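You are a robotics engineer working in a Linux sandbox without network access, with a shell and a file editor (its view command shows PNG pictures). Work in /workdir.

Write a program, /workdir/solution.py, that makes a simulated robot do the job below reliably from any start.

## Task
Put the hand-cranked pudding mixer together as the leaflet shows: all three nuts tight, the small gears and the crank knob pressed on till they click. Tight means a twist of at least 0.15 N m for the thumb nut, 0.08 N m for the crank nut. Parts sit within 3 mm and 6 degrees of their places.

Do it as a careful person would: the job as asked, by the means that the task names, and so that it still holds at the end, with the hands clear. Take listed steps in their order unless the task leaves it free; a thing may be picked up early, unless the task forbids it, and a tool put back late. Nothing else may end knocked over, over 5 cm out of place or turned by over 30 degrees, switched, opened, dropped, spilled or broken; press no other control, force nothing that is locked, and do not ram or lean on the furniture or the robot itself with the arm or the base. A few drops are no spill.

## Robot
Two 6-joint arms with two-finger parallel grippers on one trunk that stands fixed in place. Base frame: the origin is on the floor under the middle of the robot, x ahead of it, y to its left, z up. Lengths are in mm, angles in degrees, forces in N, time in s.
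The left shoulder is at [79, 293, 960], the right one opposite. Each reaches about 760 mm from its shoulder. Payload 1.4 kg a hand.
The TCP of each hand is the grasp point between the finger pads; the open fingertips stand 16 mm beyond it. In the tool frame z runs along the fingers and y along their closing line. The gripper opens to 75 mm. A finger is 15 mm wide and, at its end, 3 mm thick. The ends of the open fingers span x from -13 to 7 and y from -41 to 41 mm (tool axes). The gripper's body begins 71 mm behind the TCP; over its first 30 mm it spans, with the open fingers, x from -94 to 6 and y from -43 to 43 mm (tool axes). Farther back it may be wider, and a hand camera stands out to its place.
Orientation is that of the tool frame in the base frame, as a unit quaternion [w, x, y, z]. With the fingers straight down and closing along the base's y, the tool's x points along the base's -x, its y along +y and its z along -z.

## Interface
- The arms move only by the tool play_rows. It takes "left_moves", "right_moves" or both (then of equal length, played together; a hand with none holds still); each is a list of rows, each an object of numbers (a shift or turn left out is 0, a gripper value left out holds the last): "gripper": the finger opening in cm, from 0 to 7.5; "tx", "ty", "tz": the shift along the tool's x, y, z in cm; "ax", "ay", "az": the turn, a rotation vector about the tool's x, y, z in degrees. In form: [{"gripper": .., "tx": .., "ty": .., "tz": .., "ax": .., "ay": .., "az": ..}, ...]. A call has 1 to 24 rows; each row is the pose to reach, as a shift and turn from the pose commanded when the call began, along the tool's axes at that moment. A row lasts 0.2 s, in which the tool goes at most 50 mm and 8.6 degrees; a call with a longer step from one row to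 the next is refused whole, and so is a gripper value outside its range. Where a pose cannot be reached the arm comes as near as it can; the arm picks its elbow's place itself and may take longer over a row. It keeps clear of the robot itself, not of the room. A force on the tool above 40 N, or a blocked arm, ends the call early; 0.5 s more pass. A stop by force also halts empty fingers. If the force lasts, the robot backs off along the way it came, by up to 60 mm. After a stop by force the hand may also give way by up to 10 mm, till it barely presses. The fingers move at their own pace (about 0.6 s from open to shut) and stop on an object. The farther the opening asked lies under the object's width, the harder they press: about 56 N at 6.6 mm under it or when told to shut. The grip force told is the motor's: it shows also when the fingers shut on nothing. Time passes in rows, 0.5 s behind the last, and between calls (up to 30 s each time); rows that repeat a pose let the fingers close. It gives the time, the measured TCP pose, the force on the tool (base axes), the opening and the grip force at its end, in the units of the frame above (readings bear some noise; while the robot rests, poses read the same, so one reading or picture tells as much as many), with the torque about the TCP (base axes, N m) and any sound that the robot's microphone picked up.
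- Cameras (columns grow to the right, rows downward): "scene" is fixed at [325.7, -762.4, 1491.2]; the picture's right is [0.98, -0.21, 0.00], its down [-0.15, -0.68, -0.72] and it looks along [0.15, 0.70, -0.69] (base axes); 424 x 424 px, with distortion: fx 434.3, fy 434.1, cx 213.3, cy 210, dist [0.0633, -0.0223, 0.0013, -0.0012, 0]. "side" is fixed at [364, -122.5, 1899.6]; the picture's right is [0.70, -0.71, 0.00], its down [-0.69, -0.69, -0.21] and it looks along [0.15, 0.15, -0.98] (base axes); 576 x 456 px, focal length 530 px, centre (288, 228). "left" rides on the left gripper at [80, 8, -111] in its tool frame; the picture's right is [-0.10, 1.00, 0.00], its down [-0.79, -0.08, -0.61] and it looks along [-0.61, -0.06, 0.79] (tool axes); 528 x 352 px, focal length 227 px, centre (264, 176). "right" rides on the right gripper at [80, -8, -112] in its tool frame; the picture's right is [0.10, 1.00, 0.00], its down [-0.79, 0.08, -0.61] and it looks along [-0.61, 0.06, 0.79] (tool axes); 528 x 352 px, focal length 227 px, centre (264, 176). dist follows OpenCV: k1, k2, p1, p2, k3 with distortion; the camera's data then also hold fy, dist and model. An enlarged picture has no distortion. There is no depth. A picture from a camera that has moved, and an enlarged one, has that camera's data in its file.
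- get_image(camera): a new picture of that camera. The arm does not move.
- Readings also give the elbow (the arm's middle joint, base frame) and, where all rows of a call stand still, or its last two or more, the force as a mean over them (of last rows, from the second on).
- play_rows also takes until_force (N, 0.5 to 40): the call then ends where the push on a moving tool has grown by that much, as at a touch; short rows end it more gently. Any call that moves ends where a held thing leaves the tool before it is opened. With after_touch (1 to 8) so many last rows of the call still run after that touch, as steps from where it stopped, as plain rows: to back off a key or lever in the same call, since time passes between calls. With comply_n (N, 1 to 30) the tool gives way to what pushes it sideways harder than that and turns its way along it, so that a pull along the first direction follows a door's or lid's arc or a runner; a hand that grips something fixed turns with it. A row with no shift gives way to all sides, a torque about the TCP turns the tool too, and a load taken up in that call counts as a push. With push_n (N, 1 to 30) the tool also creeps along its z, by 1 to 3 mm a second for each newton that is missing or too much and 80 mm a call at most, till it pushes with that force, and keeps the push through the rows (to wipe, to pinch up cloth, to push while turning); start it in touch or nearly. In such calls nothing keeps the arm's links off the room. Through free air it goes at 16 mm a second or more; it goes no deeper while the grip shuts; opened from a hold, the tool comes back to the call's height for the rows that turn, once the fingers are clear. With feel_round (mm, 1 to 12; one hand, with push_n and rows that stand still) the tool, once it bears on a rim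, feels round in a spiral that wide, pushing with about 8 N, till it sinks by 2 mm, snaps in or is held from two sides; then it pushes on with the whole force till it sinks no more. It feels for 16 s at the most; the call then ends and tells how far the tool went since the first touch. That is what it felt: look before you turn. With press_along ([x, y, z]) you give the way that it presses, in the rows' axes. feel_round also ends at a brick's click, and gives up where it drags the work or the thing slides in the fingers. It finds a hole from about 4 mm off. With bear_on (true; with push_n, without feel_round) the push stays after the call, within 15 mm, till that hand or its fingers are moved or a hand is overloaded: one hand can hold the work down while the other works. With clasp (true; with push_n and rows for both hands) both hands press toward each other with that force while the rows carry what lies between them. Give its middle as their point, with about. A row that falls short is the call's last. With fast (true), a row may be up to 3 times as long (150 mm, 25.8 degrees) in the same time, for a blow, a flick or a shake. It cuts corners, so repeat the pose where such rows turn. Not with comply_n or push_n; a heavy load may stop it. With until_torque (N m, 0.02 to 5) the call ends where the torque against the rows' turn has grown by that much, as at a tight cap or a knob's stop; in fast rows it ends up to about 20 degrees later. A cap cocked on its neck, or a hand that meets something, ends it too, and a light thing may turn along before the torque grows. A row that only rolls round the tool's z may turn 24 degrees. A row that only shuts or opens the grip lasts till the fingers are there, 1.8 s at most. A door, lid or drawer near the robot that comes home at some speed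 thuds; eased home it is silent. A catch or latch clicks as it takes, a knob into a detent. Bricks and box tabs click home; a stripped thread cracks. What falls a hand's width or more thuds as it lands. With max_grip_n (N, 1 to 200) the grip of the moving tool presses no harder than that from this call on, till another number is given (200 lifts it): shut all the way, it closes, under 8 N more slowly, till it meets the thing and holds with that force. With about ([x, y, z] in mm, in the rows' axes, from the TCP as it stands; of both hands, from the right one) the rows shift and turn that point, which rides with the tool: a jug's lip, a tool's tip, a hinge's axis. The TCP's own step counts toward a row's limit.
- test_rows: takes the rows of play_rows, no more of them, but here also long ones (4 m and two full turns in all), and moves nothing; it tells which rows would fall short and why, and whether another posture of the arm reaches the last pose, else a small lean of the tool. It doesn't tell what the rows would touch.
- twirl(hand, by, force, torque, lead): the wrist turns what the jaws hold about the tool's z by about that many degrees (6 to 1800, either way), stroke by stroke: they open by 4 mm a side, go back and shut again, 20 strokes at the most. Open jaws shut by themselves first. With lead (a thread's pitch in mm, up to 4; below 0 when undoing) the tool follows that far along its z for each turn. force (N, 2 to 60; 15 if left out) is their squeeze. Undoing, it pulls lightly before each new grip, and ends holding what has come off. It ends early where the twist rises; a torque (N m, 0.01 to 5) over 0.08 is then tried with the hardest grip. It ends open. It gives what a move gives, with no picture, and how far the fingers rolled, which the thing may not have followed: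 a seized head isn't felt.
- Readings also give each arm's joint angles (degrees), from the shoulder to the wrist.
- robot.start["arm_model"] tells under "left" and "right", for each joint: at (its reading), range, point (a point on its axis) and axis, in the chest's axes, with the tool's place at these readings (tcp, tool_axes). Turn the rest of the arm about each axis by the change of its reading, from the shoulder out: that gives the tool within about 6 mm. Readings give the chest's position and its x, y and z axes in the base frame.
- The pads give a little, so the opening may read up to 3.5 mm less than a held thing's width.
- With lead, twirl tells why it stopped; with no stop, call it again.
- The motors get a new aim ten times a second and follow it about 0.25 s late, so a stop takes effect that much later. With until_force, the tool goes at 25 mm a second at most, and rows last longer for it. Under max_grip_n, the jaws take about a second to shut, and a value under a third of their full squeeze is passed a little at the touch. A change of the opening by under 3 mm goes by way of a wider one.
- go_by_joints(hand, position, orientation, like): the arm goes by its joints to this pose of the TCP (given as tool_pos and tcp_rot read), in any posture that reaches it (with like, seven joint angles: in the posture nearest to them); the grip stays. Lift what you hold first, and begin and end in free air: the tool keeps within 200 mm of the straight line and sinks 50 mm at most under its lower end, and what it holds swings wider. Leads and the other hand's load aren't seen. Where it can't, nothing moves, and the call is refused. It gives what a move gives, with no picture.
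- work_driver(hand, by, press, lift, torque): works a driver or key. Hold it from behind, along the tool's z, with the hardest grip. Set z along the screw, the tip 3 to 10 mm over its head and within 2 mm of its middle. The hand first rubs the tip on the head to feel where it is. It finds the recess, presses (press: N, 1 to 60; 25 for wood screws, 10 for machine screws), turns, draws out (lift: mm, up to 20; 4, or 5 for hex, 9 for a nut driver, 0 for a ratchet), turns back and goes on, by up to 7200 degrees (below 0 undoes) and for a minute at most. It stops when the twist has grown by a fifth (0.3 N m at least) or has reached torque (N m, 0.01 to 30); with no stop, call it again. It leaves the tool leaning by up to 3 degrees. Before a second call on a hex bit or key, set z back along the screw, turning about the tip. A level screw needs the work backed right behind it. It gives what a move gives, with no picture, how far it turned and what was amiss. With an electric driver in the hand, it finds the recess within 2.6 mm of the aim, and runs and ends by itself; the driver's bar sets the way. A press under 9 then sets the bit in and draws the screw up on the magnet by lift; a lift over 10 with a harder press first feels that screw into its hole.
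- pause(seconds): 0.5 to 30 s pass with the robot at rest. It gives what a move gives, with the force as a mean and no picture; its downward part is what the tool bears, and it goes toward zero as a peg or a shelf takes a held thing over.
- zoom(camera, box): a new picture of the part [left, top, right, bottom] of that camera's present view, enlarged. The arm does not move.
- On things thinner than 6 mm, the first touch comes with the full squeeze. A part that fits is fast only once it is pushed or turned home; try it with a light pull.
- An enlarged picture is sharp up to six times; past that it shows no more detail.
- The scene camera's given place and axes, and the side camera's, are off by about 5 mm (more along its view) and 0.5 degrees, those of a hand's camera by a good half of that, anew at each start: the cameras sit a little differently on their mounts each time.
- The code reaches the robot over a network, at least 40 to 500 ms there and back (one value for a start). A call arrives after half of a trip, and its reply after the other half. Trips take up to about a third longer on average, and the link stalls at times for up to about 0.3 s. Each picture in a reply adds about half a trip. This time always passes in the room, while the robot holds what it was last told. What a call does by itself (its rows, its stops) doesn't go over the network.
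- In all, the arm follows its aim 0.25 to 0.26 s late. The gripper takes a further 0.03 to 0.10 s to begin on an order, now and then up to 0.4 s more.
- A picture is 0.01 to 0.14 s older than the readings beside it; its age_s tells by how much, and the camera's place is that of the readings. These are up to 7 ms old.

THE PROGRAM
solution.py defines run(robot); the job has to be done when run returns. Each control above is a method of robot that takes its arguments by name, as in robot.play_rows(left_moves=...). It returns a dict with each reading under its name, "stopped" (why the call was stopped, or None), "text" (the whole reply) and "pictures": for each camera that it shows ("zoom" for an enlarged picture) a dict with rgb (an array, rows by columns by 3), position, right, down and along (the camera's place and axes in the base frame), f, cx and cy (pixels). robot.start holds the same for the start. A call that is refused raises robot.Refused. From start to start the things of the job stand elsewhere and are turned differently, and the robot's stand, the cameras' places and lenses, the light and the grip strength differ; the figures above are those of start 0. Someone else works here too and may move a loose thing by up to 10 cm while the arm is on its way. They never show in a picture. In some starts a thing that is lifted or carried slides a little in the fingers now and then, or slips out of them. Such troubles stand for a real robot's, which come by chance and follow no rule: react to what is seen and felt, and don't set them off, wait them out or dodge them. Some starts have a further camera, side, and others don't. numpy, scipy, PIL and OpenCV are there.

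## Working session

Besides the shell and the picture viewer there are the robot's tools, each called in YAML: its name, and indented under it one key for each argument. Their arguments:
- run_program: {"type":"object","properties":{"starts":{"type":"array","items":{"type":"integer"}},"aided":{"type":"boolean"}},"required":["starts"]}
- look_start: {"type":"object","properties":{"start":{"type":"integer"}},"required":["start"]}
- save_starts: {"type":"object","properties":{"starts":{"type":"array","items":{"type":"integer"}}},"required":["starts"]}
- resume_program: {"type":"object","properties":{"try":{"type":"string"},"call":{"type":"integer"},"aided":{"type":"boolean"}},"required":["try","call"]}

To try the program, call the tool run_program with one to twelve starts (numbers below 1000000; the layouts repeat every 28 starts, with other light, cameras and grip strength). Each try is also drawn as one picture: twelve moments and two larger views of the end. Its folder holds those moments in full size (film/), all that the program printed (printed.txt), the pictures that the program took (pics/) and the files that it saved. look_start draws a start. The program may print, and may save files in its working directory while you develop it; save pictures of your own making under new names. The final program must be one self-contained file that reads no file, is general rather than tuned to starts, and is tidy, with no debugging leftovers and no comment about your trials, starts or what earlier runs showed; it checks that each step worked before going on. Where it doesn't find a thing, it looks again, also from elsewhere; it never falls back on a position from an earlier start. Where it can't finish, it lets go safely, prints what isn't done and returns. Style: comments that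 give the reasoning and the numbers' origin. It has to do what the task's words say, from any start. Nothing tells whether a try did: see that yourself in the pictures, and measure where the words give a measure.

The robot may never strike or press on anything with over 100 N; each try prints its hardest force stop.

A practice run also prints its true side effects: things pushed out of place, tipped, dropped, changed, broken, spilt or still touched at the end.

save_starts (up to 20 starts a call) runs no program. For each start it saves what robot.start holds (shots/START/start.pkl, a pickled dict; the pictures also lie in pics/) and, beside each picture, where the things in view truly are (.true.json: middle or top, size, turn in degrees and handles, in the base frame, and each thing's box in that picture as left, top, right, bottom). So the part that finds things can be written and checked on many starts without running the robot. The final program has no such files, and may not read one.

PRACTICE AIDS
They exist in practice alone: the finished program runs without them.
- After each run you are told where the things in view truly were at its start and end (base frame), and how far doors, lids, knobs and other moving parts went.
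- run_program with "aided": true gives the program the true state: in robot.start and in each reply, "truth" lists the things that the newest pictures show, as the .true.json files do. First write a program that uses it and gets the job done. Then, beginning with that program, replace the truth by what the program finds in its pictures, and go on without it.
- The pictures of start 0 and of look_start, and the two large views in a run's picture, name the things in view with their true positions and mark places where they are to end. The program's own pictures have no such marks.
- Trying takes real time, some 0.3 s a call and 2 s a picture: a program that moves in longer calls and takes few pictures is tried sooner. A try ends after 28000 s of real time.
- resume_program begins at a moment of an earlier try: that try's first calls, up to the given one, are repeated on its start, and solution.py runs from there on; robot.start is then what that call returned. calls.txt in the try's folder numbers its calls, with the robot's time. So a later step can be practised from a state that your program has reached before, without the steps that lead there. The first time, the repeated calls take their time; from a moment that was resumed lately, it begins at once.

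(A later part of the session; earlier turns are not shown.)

```bash
cd /workdir; cat src/80_hands.py
```

```text
# ======================================================================================
# Taking, carrying and putting down
# ======================================================================================

def levelled(T, yaw=None):
    return upright(T[:3, 3], yaw_of(T) if yaw is None else yaw)


class Handler(Lookout):

    def __init__(self, robot):
        super().__init__(robot)
        self.reserved = []      # outlines on the table within which nothing may be put down
        self.known_table = None
        self.workplace = None   # where the bowl is to stand
        self.hemmed_in = []     # parts that no hand can take until the bowl has made way
        self.tried = []         # (kind, pose of the tool) of all takings so far

    def on_table(self, point):
        """How far inside the stretch that is known to be table a point lies. The robot stands square
        to the table, so that is the box round all that stood on it."""
        if self.known_table is None:
            feet = np.concatenate([apply(thing.T, thing.kind.rim) for thing in self.things if thing is not self.bowl])
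            self.known_table = np.array([feet.min(0), feet.max(0)])[:, :2]
        return min(*(point[:2] - self.known_table[0]), *(self.known_table[1] - point[:2]))

    # ---- one part ----

    def pick(self, thing, arm, grip):
        """Take a standing part. The hand keeps its planned heading where the part is round."""
        yaw = yaw_of(thing.T) if thing.kind.spins is ANY else None

        def tool():
            return levelled(thing.T, yaw) @ inv(grip.hold)

        def hover():
            T = hover_over(arm, tool(), grip.rise)
            if T is None:
                raise Trouble(f"the {thing.kind.name} is just out of reach in this grip")
            return T

        self.tried.append((thing.kind, tool()))
        self.go(arm, hover(), grip.gape)
        arm.approach(hover())
        if not self.look_at(arm, thing, 10):
            self.lose(thing)
            raise Trouble(f"the {thing.kind.name} is not where it was")
        arm.approach(hover())
        arm.move(tool(), pace=8)
        debug("down", gap(arm.T, tool()))
        self.look_at(arm, thing, 3)
        for _ in range(2):
            miss = gap(arm.T, tool())
            if norm(miss[:2]) > 1.8 or abs(miss[2]) > 1.5:
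                arm.play([nudged(arm.aim, -0.7 * miss)])
                debug("down", gap(arm.T, tool()))
        arm.play([arm.aim] * 2, 0)
        debug("shut", gap(arm.T, tool()), arm.opening, arm.reply[arm.name + "_grip_force"])
        if not grip.holds(arm.opening):
            self.lose(thing)
            raise Trouble(f"the fingers did not get hold of the {thing.kind.name}")
        hold = inv(arm.T) @ thing.T
        # The fingers have drawn the handle to the middle between them.
        arm.held, arm.hold = thing, shifted(hold, [0, -apply(hold, thing.kind.handles[grip.handle][0])[1], 0])
        arm.grip = grip
        if thing.T[2, 3] < TABLE + 9 and norm((thing.T - self.bowl.T)[:2, 3]) > 80:
            thing.home = upright(thing.T[:3, 3], yaw_of(thing.T))
        self.lift(arm)
        self.check_hold(arm)
        self.sight_held(arm, arm.close_up(apply(arm.T @ arm.hold, thing.shape.corners), 12))

    def lift(self, arm):
        """Draw the held part straight up, off the table or off the pin that it is on."""
        points = apply(arm.T @ arm.hold, arm.held.kind.points)
        self.withdraw(arm, max(15, 6 - self.relief([arm.held]).room(points[points[:, 2] < points[:, 2].min() + 4], 0)))

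    def check_hold(self, arm):
        if not arm.grip.holds(arm.opening):
            raise Trouble(f"the {arm.held.kind.name} has slipped in the fingers")

    def let_go(self, arm):
        thing, grip = arm.held, arm.grip
        thing.T, arm.held = arm.T @ arm.hold, None
        arm.play([arm.aim] * 2, grip.gape)
        arm.settle()
        self.withdraw(arm, grip.rise)

    def withdraw(self, arm, rise):
        """Straight up, or as far as the arm's reach allows."""
        for height in np.arange(rise, 0, -4):
            hover = hover_over(arm, arm.T, height)
            if hover is not None:
                arm.move(hover, pace=8)
                return

    def put_down(self, arm, T):
        thing, tool = arm.held, T @ inv(arm.hold)
        self.go(arm, shifted(tool, 12 * UP))
        arm.approach(shifted(tool, 8 * UP), 2)
        arm.move(shifted(tool, -2 * UP), pace=2.5)
        debug("put", gap(arm.T, tool), arm.force)
        self.let_go(arm)
        thing.T = upright([*thing.T[:2, 3], T[2, 3]], yaw_of(thing.T))
        if not self.look_at(arm, thing, 10):
            self.lose(thing)
            raise Trouble(f"the {thing.kind.name} did not stay where it was put down")

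    def takes(self, thing, makeshift=False):
        """The ways to take a part, best first. A way that has been tried there counts as worse."""
        takes = takings(self.arms, thing.kind, thing.T, self.relief([thing]), makeshift)
        for kind, tool in self.tried:
            if kind is thing.kind and norm((tool - thing.T)[:3, 3]) < 150:
                for take in takes:
                    apart = gap(thing.T @ inv(take.grip.hold), tool)
                    take.cost += 2.0 * (norm(apart[:3]) < 20 and norm(apart[3:]) < 25)
        return sorted(takes, key=lambda take: take.cost)

    def ways_to_take(self, thing):
        """The best ways to take a part; whatever is in the way of all of them is set aside first."""
        for _ in range(3):
            takes = self.takes(thing)
            if not takes or takes[0].cost > 6.5:
                takes = sorted(takes + self.takes(thing, makeshift=True), key=lambda take: take.cost)
            if takes:
                return takes
            others = sorted((other for other in self.loose() if other is not thing),
                            key=lambda other: norm(other.T[:3, 3] - thing.T[:3, 3]))[:5]
            for blocker in others + [None]:
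                relief = self.relief([thing] + ([blocker] if blocker else others))
                takes = takings(self.arms, thing.kind, thing.T, relief, True)
                if takes:
                    break
            else:
                break
            hand = apply(thing.T @ inv(takes[0].grip.hold), hand_points(75, 1))
            self.reserved.append(cv2.convexHull(hand[:, :2].astype(np.float32)))
            try:
                self.set_aside(blocker or others[0])
            finally:
                self.reserved.pop()
        self.hemmed_in.append(thing)
        self.workplace = None
        raise Trouble(f"no hand can take the {thing.kind.name}")

    def spots(self, thing, wanted, relief):
        """Free places for a part, best first: handy for the arm that works at `wanted`."""
        arm, found = reach_of(self.arms, wanted)[0], []
        middle = thing.kind.middle
        for x in range(280, 640, 20):
            for y in range(-700, 701, 20):
                spot = np.array([x, y, 0.0])
                floor = float(relief.under(spot))
                if floor < TABLE + 5 and self.on_table(spot) > 25 and norm(apply(thing.T, middle)[:2] - spot[:2]) > 30:
                    far = norm((spot - arm.linkage.base)[:2])
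                    cost = max(far - 420, 300 - far, 0) / 30 + norm((spot - wanted)[:2]) / 400
                    found.append((cost + 0.8 * sum(relief.under(spot, beside) > floor + 9 for beside in (44, 60)), spot + floor * UP))
        return sorted(found, key=lambda pair: pair[0]), middle

    def set_aside(self, thing, goals=None, wanted=None):
        """Put a part on a free and handy spot, turned as nearly as may be like one of the goals."""
        takes, relief = self.ways_to_take(thing), self.relief([thing])
        wanted = goals[0][:3, 3] if goals else self.workplace[:3, 3]
        spots, middle = self.spots(thing, wanted, relief)
        best, tried = None, 0
        for cost, spot in spots:
            if best and (best.cost < cost + takes[0].cost + 0.5 or tried > 12):
                break
            poses = [upright(spot, yaw_of(thing.T) + spin) @ pose(-middle) for spin in ANY]
            poses = [T for T in poses if self.is_free(thing, T, relief)]
            tried += bool(poses)
            for T in poses if goals and thing.kind.spins is not ANY else [None] * bool(poses):
                askew = 0 if T is None else min(abs(wrap(yaw_of(T) - yaw_of(goal))) for goal in goals) / 30
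                move = bringing(takes[:60], poses if T is None else [T], 25, relief)
                if move and (not best or move.cost + cost + askew < best.cost):
                    best = Move(move.cost + cost + askew, move.arm, move.grip, move.goal)
        if not best:
            raise Trouble(f"there is no place to put the {thing.kind.name}")
        debug("ASIDE", thing.kind.name, thing.T[:3, 3].round(), best.arm.name, best.grip.tilt, best.grip.handle, round(best.cost, 1), best.goal[:3, 3].round(), round(yaw_of(best.goal)))
        self.put_down(best.arm, self.take_for(thing, best))

    def is_free(self, thing, T, relief):
        rim = apply(T, thing.kind.rim)
        if relief.under(apply(T, thing.kind.points), 14).max() > T[2, 3] + 0.5 or min(map(self.on_table, rim[::4])) < 5:
            return False
        return not any(cv2.pointPolygonTest(outline, (float(x), float(y)), True) > -12
                       for outline in self.reserved for x, y, _ in rim[::2])

    def take_for(self, thing, move):
        """Take the part, and return its goal: a round one's is turned so that the hand's heading is as planned."""
        self.pick(thing, move.arm, move.grip)
        goal = move.goal
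        if thing.kind.spins is ANY:
            goal = levelled(goal, yaw_of(goal @ inv(move.grip.hold) @ move.arm.hold))
        return goal

    def align(self, arm, seat, above, looks=2, away=np.zeros(3)):
        """Bring the held part to `above` mm over its seat (a pose in the bowl's frame), by sight."""
        def tool():
            return shifted(self.bowl.T @ seat, above * UP) @ inv(arm.hold)

        for k in range(looks):
            arm.approach(tool(), 2, away)
            self.sight_both(arm)
            debug("align", gap(arm.T @ arm.hold, shifted(self.bowl.T @ seat, above * UP)), arm.lag)
        arm.approach(tool(), 1, away)

    def sight_both(self, arm):
        """See the held part and the mixer from the same place, so that the arm's errors cancel."""
        wide = arm.picture()
        close = arm.close_up(apply(arm.T @ arm.hold, arm.held.shape.corners), 12)
        wide.T = close.T
        self.check_hold(arm)
        if not self.sight_held(arm, close):
            raise Trouble(f"the {arm.held.kind.name} can't be made out in the fingers")
        wide.cover = close.cover = arm.cover()
        if not self.sight_mixer([wide, close]):
            raise Trouble("the bowl is not where it was")

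    # ---- the bowl ----

    def choose_workplace(self):
        """Where the bowl should stand, so that an upright hand can turn all three nuts."""
        start, others, options = levelled(self.bowl.T), [t for t in self.things if t not in [self.bowl] + self.mounted], []
        for dx in range(-255, 91, 15):
            for dy in range(-120, 121, 15):
                for turn in range(-90, 91, 15):
                    T = nudged(start, np.array([dx, dy, 0, 0, 0, turn]))
                    far = [reach_of(self.arms, apply(T, [x, 0, 0]))[1] for x in (-STUD, 0, STUD)]
                    other = max(norm((T[:3, 3] - arm.linkage.base)[:2]) for arm in self.arms)
                    cost = sum(max(r - 430, 330 - r, 0) for r in far) / 14 + max(other - 500, 0) / 40
                    makes_way = all(norm((thing.T - T)[:2, 3]) > norm((thing.T - start)[:2, 3]) + 40 for thing in self.hemmed_in)
                    if makes_way and self.on_table(T[:3, 3]) > 50 and T[0, 3] < self.middle[0] + 10:
                        options.append((cost + math.hypot(dx, dy) / 200 + abs(turn) / 50, T))
        best = None
        for cost, T in sorted(options, key=lambda pair: pair[0]):
            if best and best[0] <= cost:
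                break
            swept = swept_by(slide_poses(start, T), others)
            if all(thing.kind.handles and thing not in self.hemmed_in for thing in swept):
                cost += sum(2.0 if thing.kind in (BEATER, BRIDGE, LID) else 0.8 for thing in swept)
                if (not best or cost < best[0]) and self.rim_grip(T, swept):
                    best = cost, T, swept
        if not best:
            raise Trouble("there is no place within reach for the bowl")
        debug("WORKPLACE", round(best[0], 1), start[:3, 3].round(), best[1][:3, 3].round(), round(yaw_of(best[1])), [t.kind.name for t in best[2]])
        return best[1]

    def rim_grip(self, T, but=()):
        """The best (arm, pose of the tool on the bowl) for sliding the bowl to T."""
        relief, on_bowl = self.relief([self.bowl, *self.mounted, *but]), Relief(self.mounted)
        poses, found = slide_poses(levelled(self.bowl.T), T), []
        for arm in self.arms:
            for grip in rim_grips():
                if (arm.joints_for(shifted(poses[0] @ grip, 45 * UP)) is not None
                        and strain(arm, poses[0] @ grip, 30, on_bowl) is not None):
                    costs = [strain(arm, P @ grip, 30, relief) for P in poses[:-1:4] + poses[-1:]]
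                    if None not in costs:
                        # Pulled by the point that leads, the bowl follows without twisting the grip.
                        leads = unit(poses[0][:3, :3] @ (grip[:3, 3] * [1, 1, 0])) @ unit(T[:3, 3] - poses[0][:3, 3])
                        found.append((max(costs) - leads, arm, grip))
        return min(found, key=lambda option: option[0])[1:] if found else None

    def at_workplace(self):
        miss = gap(self.bowl.T, self.workplace)
        return norm(miss[:2]) < 25 and abs(miss[5]) < 12

    def bring_bowl(self):
        self.workplace = self.choose_workplace()
        if self.at_workplace() and not self.hemmed_in:
            return
        poses = slide_poses(levelled(self.bowl.T), self.workplace)
        track = np.concatenate([ring(112, at=T[:2, 3]) for T in poses] + [footprint(poses[-1])])
        self.reserved.append(cv2.convexHull(track.astype(np.float32)))
        try:
            for thing in sorted(swept_by(poses, self.loose()), key=lambda thing: thing.T[0, 3]):
                self.set_aside(thing)
        finally:
            self.reserved.pop()
        found = self.rim_grip(self.workplace)
        if not found:
            raise Trouble("no hand can take the bowl's rim")
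        arm, grip = found

        def tool(back=0):
            return levelled(self.bowl.T) @ grip @ pose([0, 0, -back])

        self.go(arm, tool(35), 30)
        arm.approach(tool(35))
        if not self.sight_mixer([arm.picture()], 6):
            raise Trouble("the bowl is not where it was")
        arm.approach(tool(30))
        arm.move(tool(), pace=8)
        arm.play([arm.aim] * 2, 0)
        debug("rim", arm.opening, gap(arm.T, tool()))
        held = inv(arm.T) @ self.bowl.T
        self.workplace[2, 3] = self.bowl.T[2, 3]
        path = slide_poses(levelled(self.bowl.T), self.workplace)
        aims = [arm.aim]
        for T in path:
            aims += between(aims[-1], arm.aim_for(shifted(T @ grip, 1.0 * UP)), 8)
        arm.play(aims[1:] + aims[-1:])
        debug("slid", arm.opening, arm.force, gap(arm.T @ held, self.workplace))
        self.shift_mixer(levelled(arm.T @ held))
        arm.play([arm.aim] * 2, 30)
        arm.move(arm.T @ pose([0, 0, -35]), pace=8)
        self.hemmed_in = []
        self.find_mixer()
        debug("BOWL", gap(self.bowl.T, self.workplace))
```

```bash
cd /workdir; cat src/85_mixer.py src/90_run.py
```

```text
# ======================================================================================
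# Putting the mixer together
# ======================================================================================

class Step:
    """One picture of the leaflet. The seats are poses on the bowl, or on the part `on`.

    Heights over the seat, from the parts' sizes: at `arrival` the part first comes alongside
    something, at `entry` it meets its pin, and a nut comes to `rest` on its thread. It passes what is
    alongside `swerve` mm farther out. A part that goes on two pins has them `span` mm from its middle."""

    def __init__(self, kind, seats, entry, arrival=0, on=None, swerve=0, span=0, clicks=False, rest=0, pitch=0, torque=0):
        self.kind, self.seats, self.entry, self.arrival = kind, seats, entry, max(entry, arrival)
        self.on, self.swerve, self.span, self.clicks = on, swerve, span, clicks
        self.rest, self.pitch, self.torque = rest, pitch, torque

    def has_started(self, offset):
        """Whether a part at this offset from its seat is on its pin, or on both."""
        height = offset[2] + self.span * abs(math.radians(offset[4]))
        return height < max(self.entry - 3, (self.entry + self.rest) / 2)


def pair(x, z):
    return [pose([x, 0, z]), pose([-x, 0, z])]


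# The torques are a third over those asked for; at about 0.25 N m the bowl would turn on the table.
STEPS = (
    Step(BEATER, pair(SOCKET, 7), entry=20, arrival=83),
    Step(BRIDGE, [pose([0, 0, 90])], entry=22, span=STUD),
    Step(THUMB_NUT, pair(STUD, 98), entry=14, rest=7.5, pitch=1.25, torque=0.2),
    Step(SMALL_GEAR, pair(SOCKET, 98), entry=13, clicks=True),
    Step(LARGE_GEAR, [pose([0, 0, 98])], entry=45.5),
    Step(COVER, [pose([0, 0, 98])], entry=12, arrival=46, span=PIN),
    Step(CRANK, [pose([0, 0, 24.5])], entry=9.5, arrival=21, on=LARGE_GEAR),
    Step(CRANK_NUT, [pose([0, 0, 133.4])], entry=10.1, rest=6.1, pitch=1.0, torque=0.11),
    Step(KNOB, [pose([THROW, 0, 7.8])], entry=15, on=CRANK, clicks=True),
    Step(LID, [upright([0, 0, 84.5], yaw) for yaw in (0, 180)], entry=5.5, arrival=37, swerve=3),
)


class Fitter(Handler):

    def seats_of(self, step):
        """The step's seats in the bowl's frame. The gears may have turned, so a part that bears one is looked at."""
        if not step.on:
            return step.seats
        bearer = next(thing for thing in self.mounted if thing.kind is step.on)
        arm = self.find_mixer()
        view = arm.close_up(apply(bearer.T, at_height(ring(2 * bearer.kind.extent), 20)), 3)
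        found = self.search(view, bearer, 2, 180)
        debug("bearer", round(found.score, 2), gap(found.T, bearer.T))
        if found.score > 0.4:
            bearer.T = levelled(bearer.T, yaw_of(found.T))
        on_bowl = inv(self.bowl.T) @ bearer.T
        # Of a hexagon's six ways, this is the one along the bridge.
        return [levelled(on_bowl, wrap(yaw_of(on_bowl), bearer.kind.period)) @ seat for seat in step.seats]

    def fetch(self, kind, seats, rise):
        """Take a part of that kind so that it can be brought down on one of the seats from `rise` mm
        above. Returns the arm and the seat."""
        for hop in range(5):
            goals, options = spun([self.bowl.T @ seat for seat in seats], kind.spins), []
            things = [thing for thing in self.loose() if thing.kind is kind]
            for thing in things:
                move = bringing(self.takes(thing), goals, rise, self.relief([thing]))
                options += [(move, thing)] if move else []
            move, thing = min(options, key=lambda option: option[0].cost, default=(None, None))
            if move and move.cost < 9 + 3 * hop:
                debug("FETCH", kind.name, thing.T[:3, 3].round(), move.arm.name, move.grip.tilt, round(move.cost, 1))
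                return move.arm, levelled(inv(self.bowl.T) @ self.take_for(thing, move))
            self.set_aside(thing or min(things, key=lambda thing: reach_of(self.arms, thing.T[:3, 3])[1]), goals)
        raise Trouble(f"no hand can bring the {kind.name} to its place")

    def offset(self, T, seat):
        """The shift and turn of pose T from a seat, along the bowl's axes."""
        return gap(inv(self.bowl.T) @ T, seat)

    def lower(self, arm, seat, above, pace=2.0):
        """Go down to `above` mm over the seat, and see where the held part has got to. The arm gives
        way by about 1 mm to the newton, so aiming too low presses only lightly."""
        arm.move(shifted(self.bowl.T @ seat, above * UP) @ inv(arm.hold), pace)
        return self.sight_offset(arm, seat)

    def sight_offset(self, arm, seat):
        force = arm.force
        self.sight_both(arm)
        debug("  at", self.offset(arm.T @ arm.hold, seat), "F", force, "true", truth_near(self, arm.held.kind, seat))
        return self.offset(arm.T @ arm.hold, seat)

    def wiggle(self, arm):
        """Rock and twist the held part under the present push, by some 3 mm at its rim."""
        swing = min(math.degrees(3.4 / arm.held.kind.extent), 8)
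        part, tool = arm.T @ arm.hold, arm.T
        moves = [np.r_[1.5 * heading(phase), min(swing, 2) * heading(phase + 90) + swing * heading(phase / 2)[1] * UP]
                 for phase in range(0, 721, 40)]
        arm.play([nudged(arm.aim, gap(nudged(part, move) @ inv(arm.hold), tool)) for move in moves] + [arm.aim],
                 until_force=20)

    def press_home(self, arm, seat, step):
        """Bring a part that has started on its pin all the way down. Returns whether it got there."""
        def is_home(offset):
            return offset[2] - step.rest < 1.8 and (norm(offset[3:5]) < 2.5 or step.kind.extent < 30)

        if step.clicks:
            for force in (4, 8, 14, 20):
                if not arm.clicked:
                    arm.play([arm.aim] * 5, push_n=force, press_along=(-UP @ arm.T[:3, :3]).round(3).tolist())
                    debug("  push", force, arm.force)
            return self.sight_offset(arm, seat)[2] < (3.0 if arm.clicked else 0.8)
        offset = self.offset(arm.T @ arm.hold, seat)
        seat = shifted(seat, offset[:3] * [1, 1, 0])        # the pin now guides it
        for _ in range(10):
            # In stages, so that it presses with no more than about 12 N where it catches on the way.
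            before, offset = offset[2], self.lower(arm, seat, max(offset[2] - 10, step.rest - 4), 3)
            if not is_home(offset) and offset[2] > before - 6:
                self.wiggle(arm)
                offset = self.sight_offset(arm, seat)
                if not is_home(offset) and offset[2] > before - 2:
                    return False
            if is_home(offset):
                return True
        return False

    def hook_on(self, arm, seat, step, attempt):
        """Start the crank on its hexagon, which has no lead-in and 0.3 mm of play.

        Tipped by 10 degrees and set 3.5 mm toward its low side, the hole takes in a corner of the
        hexagon even from 2 mm off. Drawn back under a light touch, its walls lead the rest in.
        Friction holds the crank back by some millimetres, so the draw goes on past the middle."""
        def tipped(way, slide, aside=0.0, tip=10.0):
            return seat @ pose(slide * heading(way) + aside * heading(way + 90), rot(tip * heading(way + 90)))

        def tool(T, above):
            return shifted(self.bowl.T @ T, (step.entry + above) * UP) @ inv(arm.hold)

        # Any flat may be the low one, but for that on the side of the crank's arm.
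        ways = [way for way in (180, 120, 240, 60, 300)
                if all(arm.joints_for(tool(tipped(way, slide), above)) is not None for slide, above in ((4, 12), (-7, -5)))]
        way = ways[attempt % len(ways)] if ways else 180
        self.align(arm, tipped(way, 3.5), step.entry + 5, 1 if attempt else 2, -(self.bowl.T @ seat)[:3, :3] @ heading(way))
        down = [tool(tipped(way, 3.5), above) for above in (3, 1, -1, -2.5, -2.5)]
        back = [tool(tipped(way, 3.5 - 10.5 * k / 12, 1.2 * heading(90 * k)[1]), -2.5 - k / 6) for k in range(1, 13)]
        level = [tool(tipped(way, k - 7, 0, 10 - 10 * k / 7), -4.5 - k / 3) for k in range(1, 8)]
        arm.play([arm.aim_for(T) for T in down + back + level])
        debug("HOOK", way, arm.grip.tilt)
        return self.sight_offset(arm, seat)

    def insert(self, arm, seat, step, away):
        """Put the held part on its pin; where it lands on top, lift it and aim again.

        A pin takes a part from about 1 mm off, and sight may err as much. `odds` tells, for each
        offset as seen, how likely it is to be the true place; each miss lowers it there."""
        shifts = np.stack(np.meshgrid(np.arange(-4, 4.1, 0.25), np.arange(-4, 4.1, 0.25), [0.0]), -1)[:, :, 0]
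        odds = (1 + (shifts ** 2).sum(2) / 2.5) ** -2
        arm.clicked = False
        for attempt in range(9):
            shift = shifts.reshape(-1, 3)[cv2.GaussianBlur(odds, (0, 0), 3).argmax()]   # it lands within 0.75 mm of its aim
            if step.kind is CRANK:
                offset = landed = self.hook_on(arm, seat, step, attempt)
            else:
                self.align(arm, shifted(seat, shift), step.entry + 5, 1 if attempt else 2, away)
                offset = landed = self.lower(arm, shifted(seat, shift), step.entry - 6.5) + np.r_[shift, 0, 0, 0]
                if not step.has_started(offset):
                    self.wiggle(arm)
                    offset = self.sight_offset(arm, seat)
                    debug("WIGGLE", step.has_started(offset))
            if step.has_started(offset) and self.press_home(arm, seat, step):
                debug("ON", step.kind.name, attempt)
                return
            debug("STUCK", attempt, shift[:2], landed[:2])
            for missed in (shift, landed):      # under the push it may have slid from the one to the other
                odds *= 1 - 0.6 * np.exp(-((shifts[..., :2] - missed[:2]) ** 2).sum(2) / 1.3)
            clear = step.entry + 5 - self.offset(arm.T @ arm.hold, seat)[2]
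            arm.play(arm.line(shifted(arm.aim, (clear + arm.read[2, 3] - arm.aim[2, 3]) * UP), 4))
        raise Trouble(f"the {step.kind.name} does not go on")

    def sight_seated(self, arm, thing, seat):
        """Where a part that has been let go truly sits: its offset from the seat, or None if it isn't there."""
        if not self.sight_mixer([arm.picture()]):
            return None
        view = arm.close_up(apply(thing.T, thing.shape.corners), 6)
        blockers = self.blockers(view, thing.T[:3, 3], [thing])
        starts = thing.T, self.bowl.T @ levelled(seat, yaw_of(inv(self.bowl.T) @ thing.T))
        best = max((fit([view], thing.shape, T, [1, 1, 3, 2, 2, 4], blockers, reach) for T in starts for reach in (1.5, 3)),
                   key=lambda found: found.score)
        debug("SEATED", thing.kind.name, round(best.score, 2), self.offset(best.T, seat), "true", truth_near(self, thing.kind, seat))
        if best.score < 0.35:
            return None
        thing.T = best.T
        return self.offset(best.T, seat)

    def mount(self, step):
        """Fetch a part of the step and put it on a free seat."""
        taken = [apply(inv(self.bowl.T) @ thing.T, thing.kind.middle) for thing in self.mounted if thing.kind is step.kind]
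        seats = [seat for seat in self.seats_of(step)
                 if all(norm(apply(seat, step.kind.middle) - middle) > 30 for middle in taken)]
        arm, seat = self.fetch(step.kind, seats, step.arrival + 16)
        thing, passing = arm.held, seat @ pose([0, step.swerve, 0])
        away = (self.bowl.T @ seat)[:3, 1] * (step.swerve > 0)
        if step.kind is BRIDGE:     # once over its place it hides the ears, so these are first seen from aside
            passing = min((seat @ pose([0, y, 0]) for y in (-45, 45)),
                          key=lambda T: norm((self.bowl.T @ T)[:3, 3] - arm.linkage.base))
        self.go(arm, shifted(self.bowl.T @ passing, (step.arrival + 12) * UP) @ inv(arm.hold))
        if step.kind is BRIDGE:
            self.align(arm, passing, step.entry + 8, 1)
        if step.arrival > step.entry:
            self.align(arm, passing, step.arrival + 6, 1, away)
            arm.move(shifted(self.bowl.T @ passing, (step.entry + 10) * UP) @ inv(arm.hold), 6)
        self.insert(arm, seat, step, away)
        self.let_go(arm)
        seat = shifted(seat, step.rest * UP)
        offset = self.sight_seated(arm, thing, seat)
        if offset is not None and not arm.clicked and (offset[2] > 2.8 or norm(offset[3:5]) > 5.5 + 10 * (step.kind.extent < 30)):
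            raise Trouble(f"the {step.kind.name} does not sit right")
        thing.T = self.bowl.T @ levelled(seat, yaw_of(inv(self.bowl.T) @ thing.T) if step.kind.extent < 60 else None)
        self.mounted.append(thing)

    # ---- nuts ----

    def winding(self, seat, kind):
        """The arm, its grip and the longest run of the hand's headings in which it can hold a nut on its stud."""
        relief, best = self.relief(), None
        for tilt in (0, 10, 20, 30):
            grip = Grip(kind, 1, 0, tilt, 10)
            for arm in self.arms:
                out = self.bowl.T[:3] @ seat[:, 3] - arm.linkage.base
                run, middle = [], math.degrees(math.atan2(out[1], out[0]))
                for yaw in middle + np.arange(-120, 121, 10):
                    tool = levelled(self.bowl.T @ seat, yaw) @ inv(grip.hold)
                    fits = strain(arm, tool, grip.gape, relief) is not None and all(
                        arm.joints_for(shifted(tool, up * UP), 6) is not None for up in (0, 30))
                    run = run + [yaw] if fits else []
                    if len(run) > 3 and (not best or len(run) - tilt / 4 > best[0]):
                        best = len(run) - tilt / 4, arm, grip, run[-1], run[0]
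        if not best:
            raise Trouble(f"no hand can turn the {kind.name}")
        return best[1:]

    def wind(self, nut, step):
        """Screw a nut that rests on its thread down and tight, stroke by stroke, looking after each."""
        seat = min(step.seats, key=lambda seat: norm(self.offset(nut.T, seat)[:3]))
        arm, grip, first, last = self.winding(seat, nut.kind)
        debug("WIND", arm.name, grip.tilt, round(first - last))

        def tool(yaw, above):
            return shifted(levelled(self.bowl.T @ seat, yaw), above * UP) @ inv(grip.hold)

        def sweep(a, b, above, pace, **options):
            aims = [arm.aim]
            for yaw in np.linspace(a, b, math.ceil(abs(b - a) / pace) + 2)[1:]:
                aims += between(aims[-1], arm.aim_for(tool(yaw, above)), 20)
            stopped = arm.play(aims[1:], **options)
            return stopped, (a + b) / 2 + wrap(yaw_of(arm.T @ grip.hold) - (a + b) / 2)

        def look():
            if not self.sight_mixer([arm.picture()]):
                raise Trouble("the bowl is not where it was")
            if not self.look_at(arm, nut, 2):
                self.lose(nut)
                raise Trouble(f"the {nut.kind.name} is no longer on its stud")
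            seen = self.offset(nut.T, seat)[2]
            nut.T = shifted(levelled(self.bowl.T @ seat, yaw_of(nut.T)), max(seen, 0) * UP)
            return seen

        def stroke(height, angle, pace, squeeze, torque):
            """Returns whether the twist has risen by that torque, and the nut's height."""
            arm.play([arm.aim], 0, max_grip_n=squeeze)
            stopped, yaw = sweep(first, first - angle, height - 3, pace, until_torque=torque)
            debug("  stroke", round(first - yaw), bool(stopped), arm.opening, arm.reply[arm.name + "_moment"], (stopped or "")[25:60])
            height = max(height - step.pitch * (first - yaw) / 360, 0)
            arm.play([arm.aim], grip.gape)
            sweep(yaw, first, height, 7)
            arm.settle()
            nut.T = shifted(levelled(self.bowl.T @ seat, yaw_of(nut.T)), height * UP)
            height = look()
            debug("  height", round(height, 1), truth_near(self, nut.kind, seat))
            return "torque" in (stopped or ""), height

        self.go(arm, tool(first, step.rest + 20), grip.gape)
        arm.approach(tool(first, step.rest + 20))
        height = look()
        arm.move(tool(first, height), pace=6)
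        # Twice the strokes that the thread needs. The soft grip slips before the bowl would turn.
        stops = 0
        for _ in range(math.ceil(720 * step.rest / step.pitch / (first - last)) + 6):
            before = self.bowl.T
            stopped, height = stroke(height, *((20, 2, 30, step.torque) if stops else (first - last, 7, 14, 0.08)))
            stopped |= bool(stops) and abs(gap(self.bowl.T, before)[5]) > 3
            # It is down if it stops less than 3.5 mm up, which is twice what sight may err by.
            stops = stops + 1 if stopped and height < 3.5 else 0
            if stops == 3:
                nut.tight = True
                break
        arm.play(arm.line(arm.aim_for(tool(first, 25)), 8), max_grip_n=200)
        if not nut.tight:
            raise Trouble(f"the {nut.kind.name} does not get tight")

    # ---- the crank's turn ----

    def square_crank(self, step):
        """Turn the crank back along the bridge, if the work on its nut and its knob has turned it."""
        for _ in range(6):
            seat = self.seats_of(step)[0]
            askew = wrap(yaw_of(seat), 180)
            debug("ASKEW", round(askew, 1))
            if abs(askew) < 2.5:
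                return
            self.turn_crank(seat, -np.clip(askew, -18, 18))
        raise Trouble("the crank does not stay along the bridge")

    def turn_crank(self, seat, angle):
        """Fingers that shut gently along the knob's circle bring it to the middle between them."""
        knob = next(thing for thing in self.mounted if thing.kind is KNOB)
        knob.T, goal = self.bowl.T @ seat, upright([0, 0, 0], angle) @ seat
        takes = [take for take in takings(self.arms, KNOB, self.bowl.T @ goal, self.relief([knob]))
                 if abs(take.grip.hold[1, 1]) > 0.8]
        if not takes:
            raise Trouble("no hand can turn the crank")
        take = min(takes, key=lambda take: take.cost - 10 * abs(take.grip.hold[1, 1]))
        arm = take.arm

        def tool(above):
            return shifted(self.bowl.T @ goal, above * UP) @ inv(take.grip.hold)

        self.go(arm, tool(25), 70)
        arm.approach(tool(25))
        self.sight_mixer([arm.picture()])
        arm.approach(tool(22))
        arm.move(tool(3), pace=8)
        arm.play([arm.aim] * 2, 0, max_grip_n=10)
        arm.play([arm.aim] * 2, take.grip.gape, max_grip_n=200)
        knob.T = self.bowl.T @ goal
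        self.withdraw(arm, 25)

    # ---- the whole job ----

    def do(self, step):
        """Whatever is left of a step."""
        while True:
            if self.workplace is None:
                self.bring_bowl()
            done = [thing for thing in self.mounted if thing.kind is step.kind]
            slack = [thing for thing in done if step.pitch and not thing.tight]
            if slack:
                self.wind(slack[0], step)
            elif len(done) < len(step.seats):
                self.mount(step)
            else:
                return self.square_crank(step) if step.kind is KNOB else None
            dump(self, step.kind.name.replace(" ", "") + str(len(done)) + "t" * bool(slack))

    def free_hand(self):
        """Leave the busy hand empty and clear of things. A part that it still holds goes back where it stood."""
        arm = self.busy
        arm.rest()
        arm.adrift = True
        arm.settle()
        if arm.held and arm.opening < 4:
            arm.held.T = arm.T @ arm.hold
            self.lose(arm.held)
            arm.held = None
        if arm.held:
            self.lift(arm)
            self.sight_held(arm, arm.close_up(apply(arm.T @ arm.hold, arm.held.shape.corners), 20))
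            self.put_down(arm, arm.held.home)
        else:
            arm.play([arm.aim] * 2, min(arm.opening + 12, 75), max_grip_n=200)
            self.withdraw(arm, 30)

    def persist(self, step):
        """Do a step; after any trouble, take stock and go on from there."""
        searches = 0
        for attempt in range(8):
            try:
                if attempt:
                    self.free_hand()
                    self.find_mixer()
                    if self.workplace is not None and not self.at_workplace():
                        self.workplace = None
                # What is not needed yet may still turn up once other things have been moved.
                if self.must_search or step.kind in self.missing():
                    self.find_missing(); surveyed(self)
                if step.kind not in self.missing():
                    return self.do(step)
                searches += 1
            except Trouble as trouble:
                print(f"Trying again: {trouble}.")
                debug("TROUBLE", trouble); on_trouble(self)
            if searches == 2:
                raise Trouble(f"a {step.kind.name} is not to be found")
        raise Trouble("it went wrong too often")


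def run(robot):
    robot = Tap(robot)
    fitter, left = Fitter(robot), list(STEPS)
    try:
        fitter.learn_arms()
        while left:
            fitter.persist(left[0])
            left.pop(0)
    except Trouble as trouble:
        print(f"Giving up: {trouble}. Not fitted: " + ", ".join(step.kind.name for step in left) + ".")
    for job in [fitter.free_hand] * bool(left) + [functools.partial(fitter.park, arm) for arm in fitter.arms]:
        try:
            job()
        except Trouble as trouble:
            print(f"A hand is not quite clear: {trouble}.")
    if not left:
        print("The mixer is put together.")
    debug("THE END", [step.kind.name for step in left]); final_truth(fitter)
```

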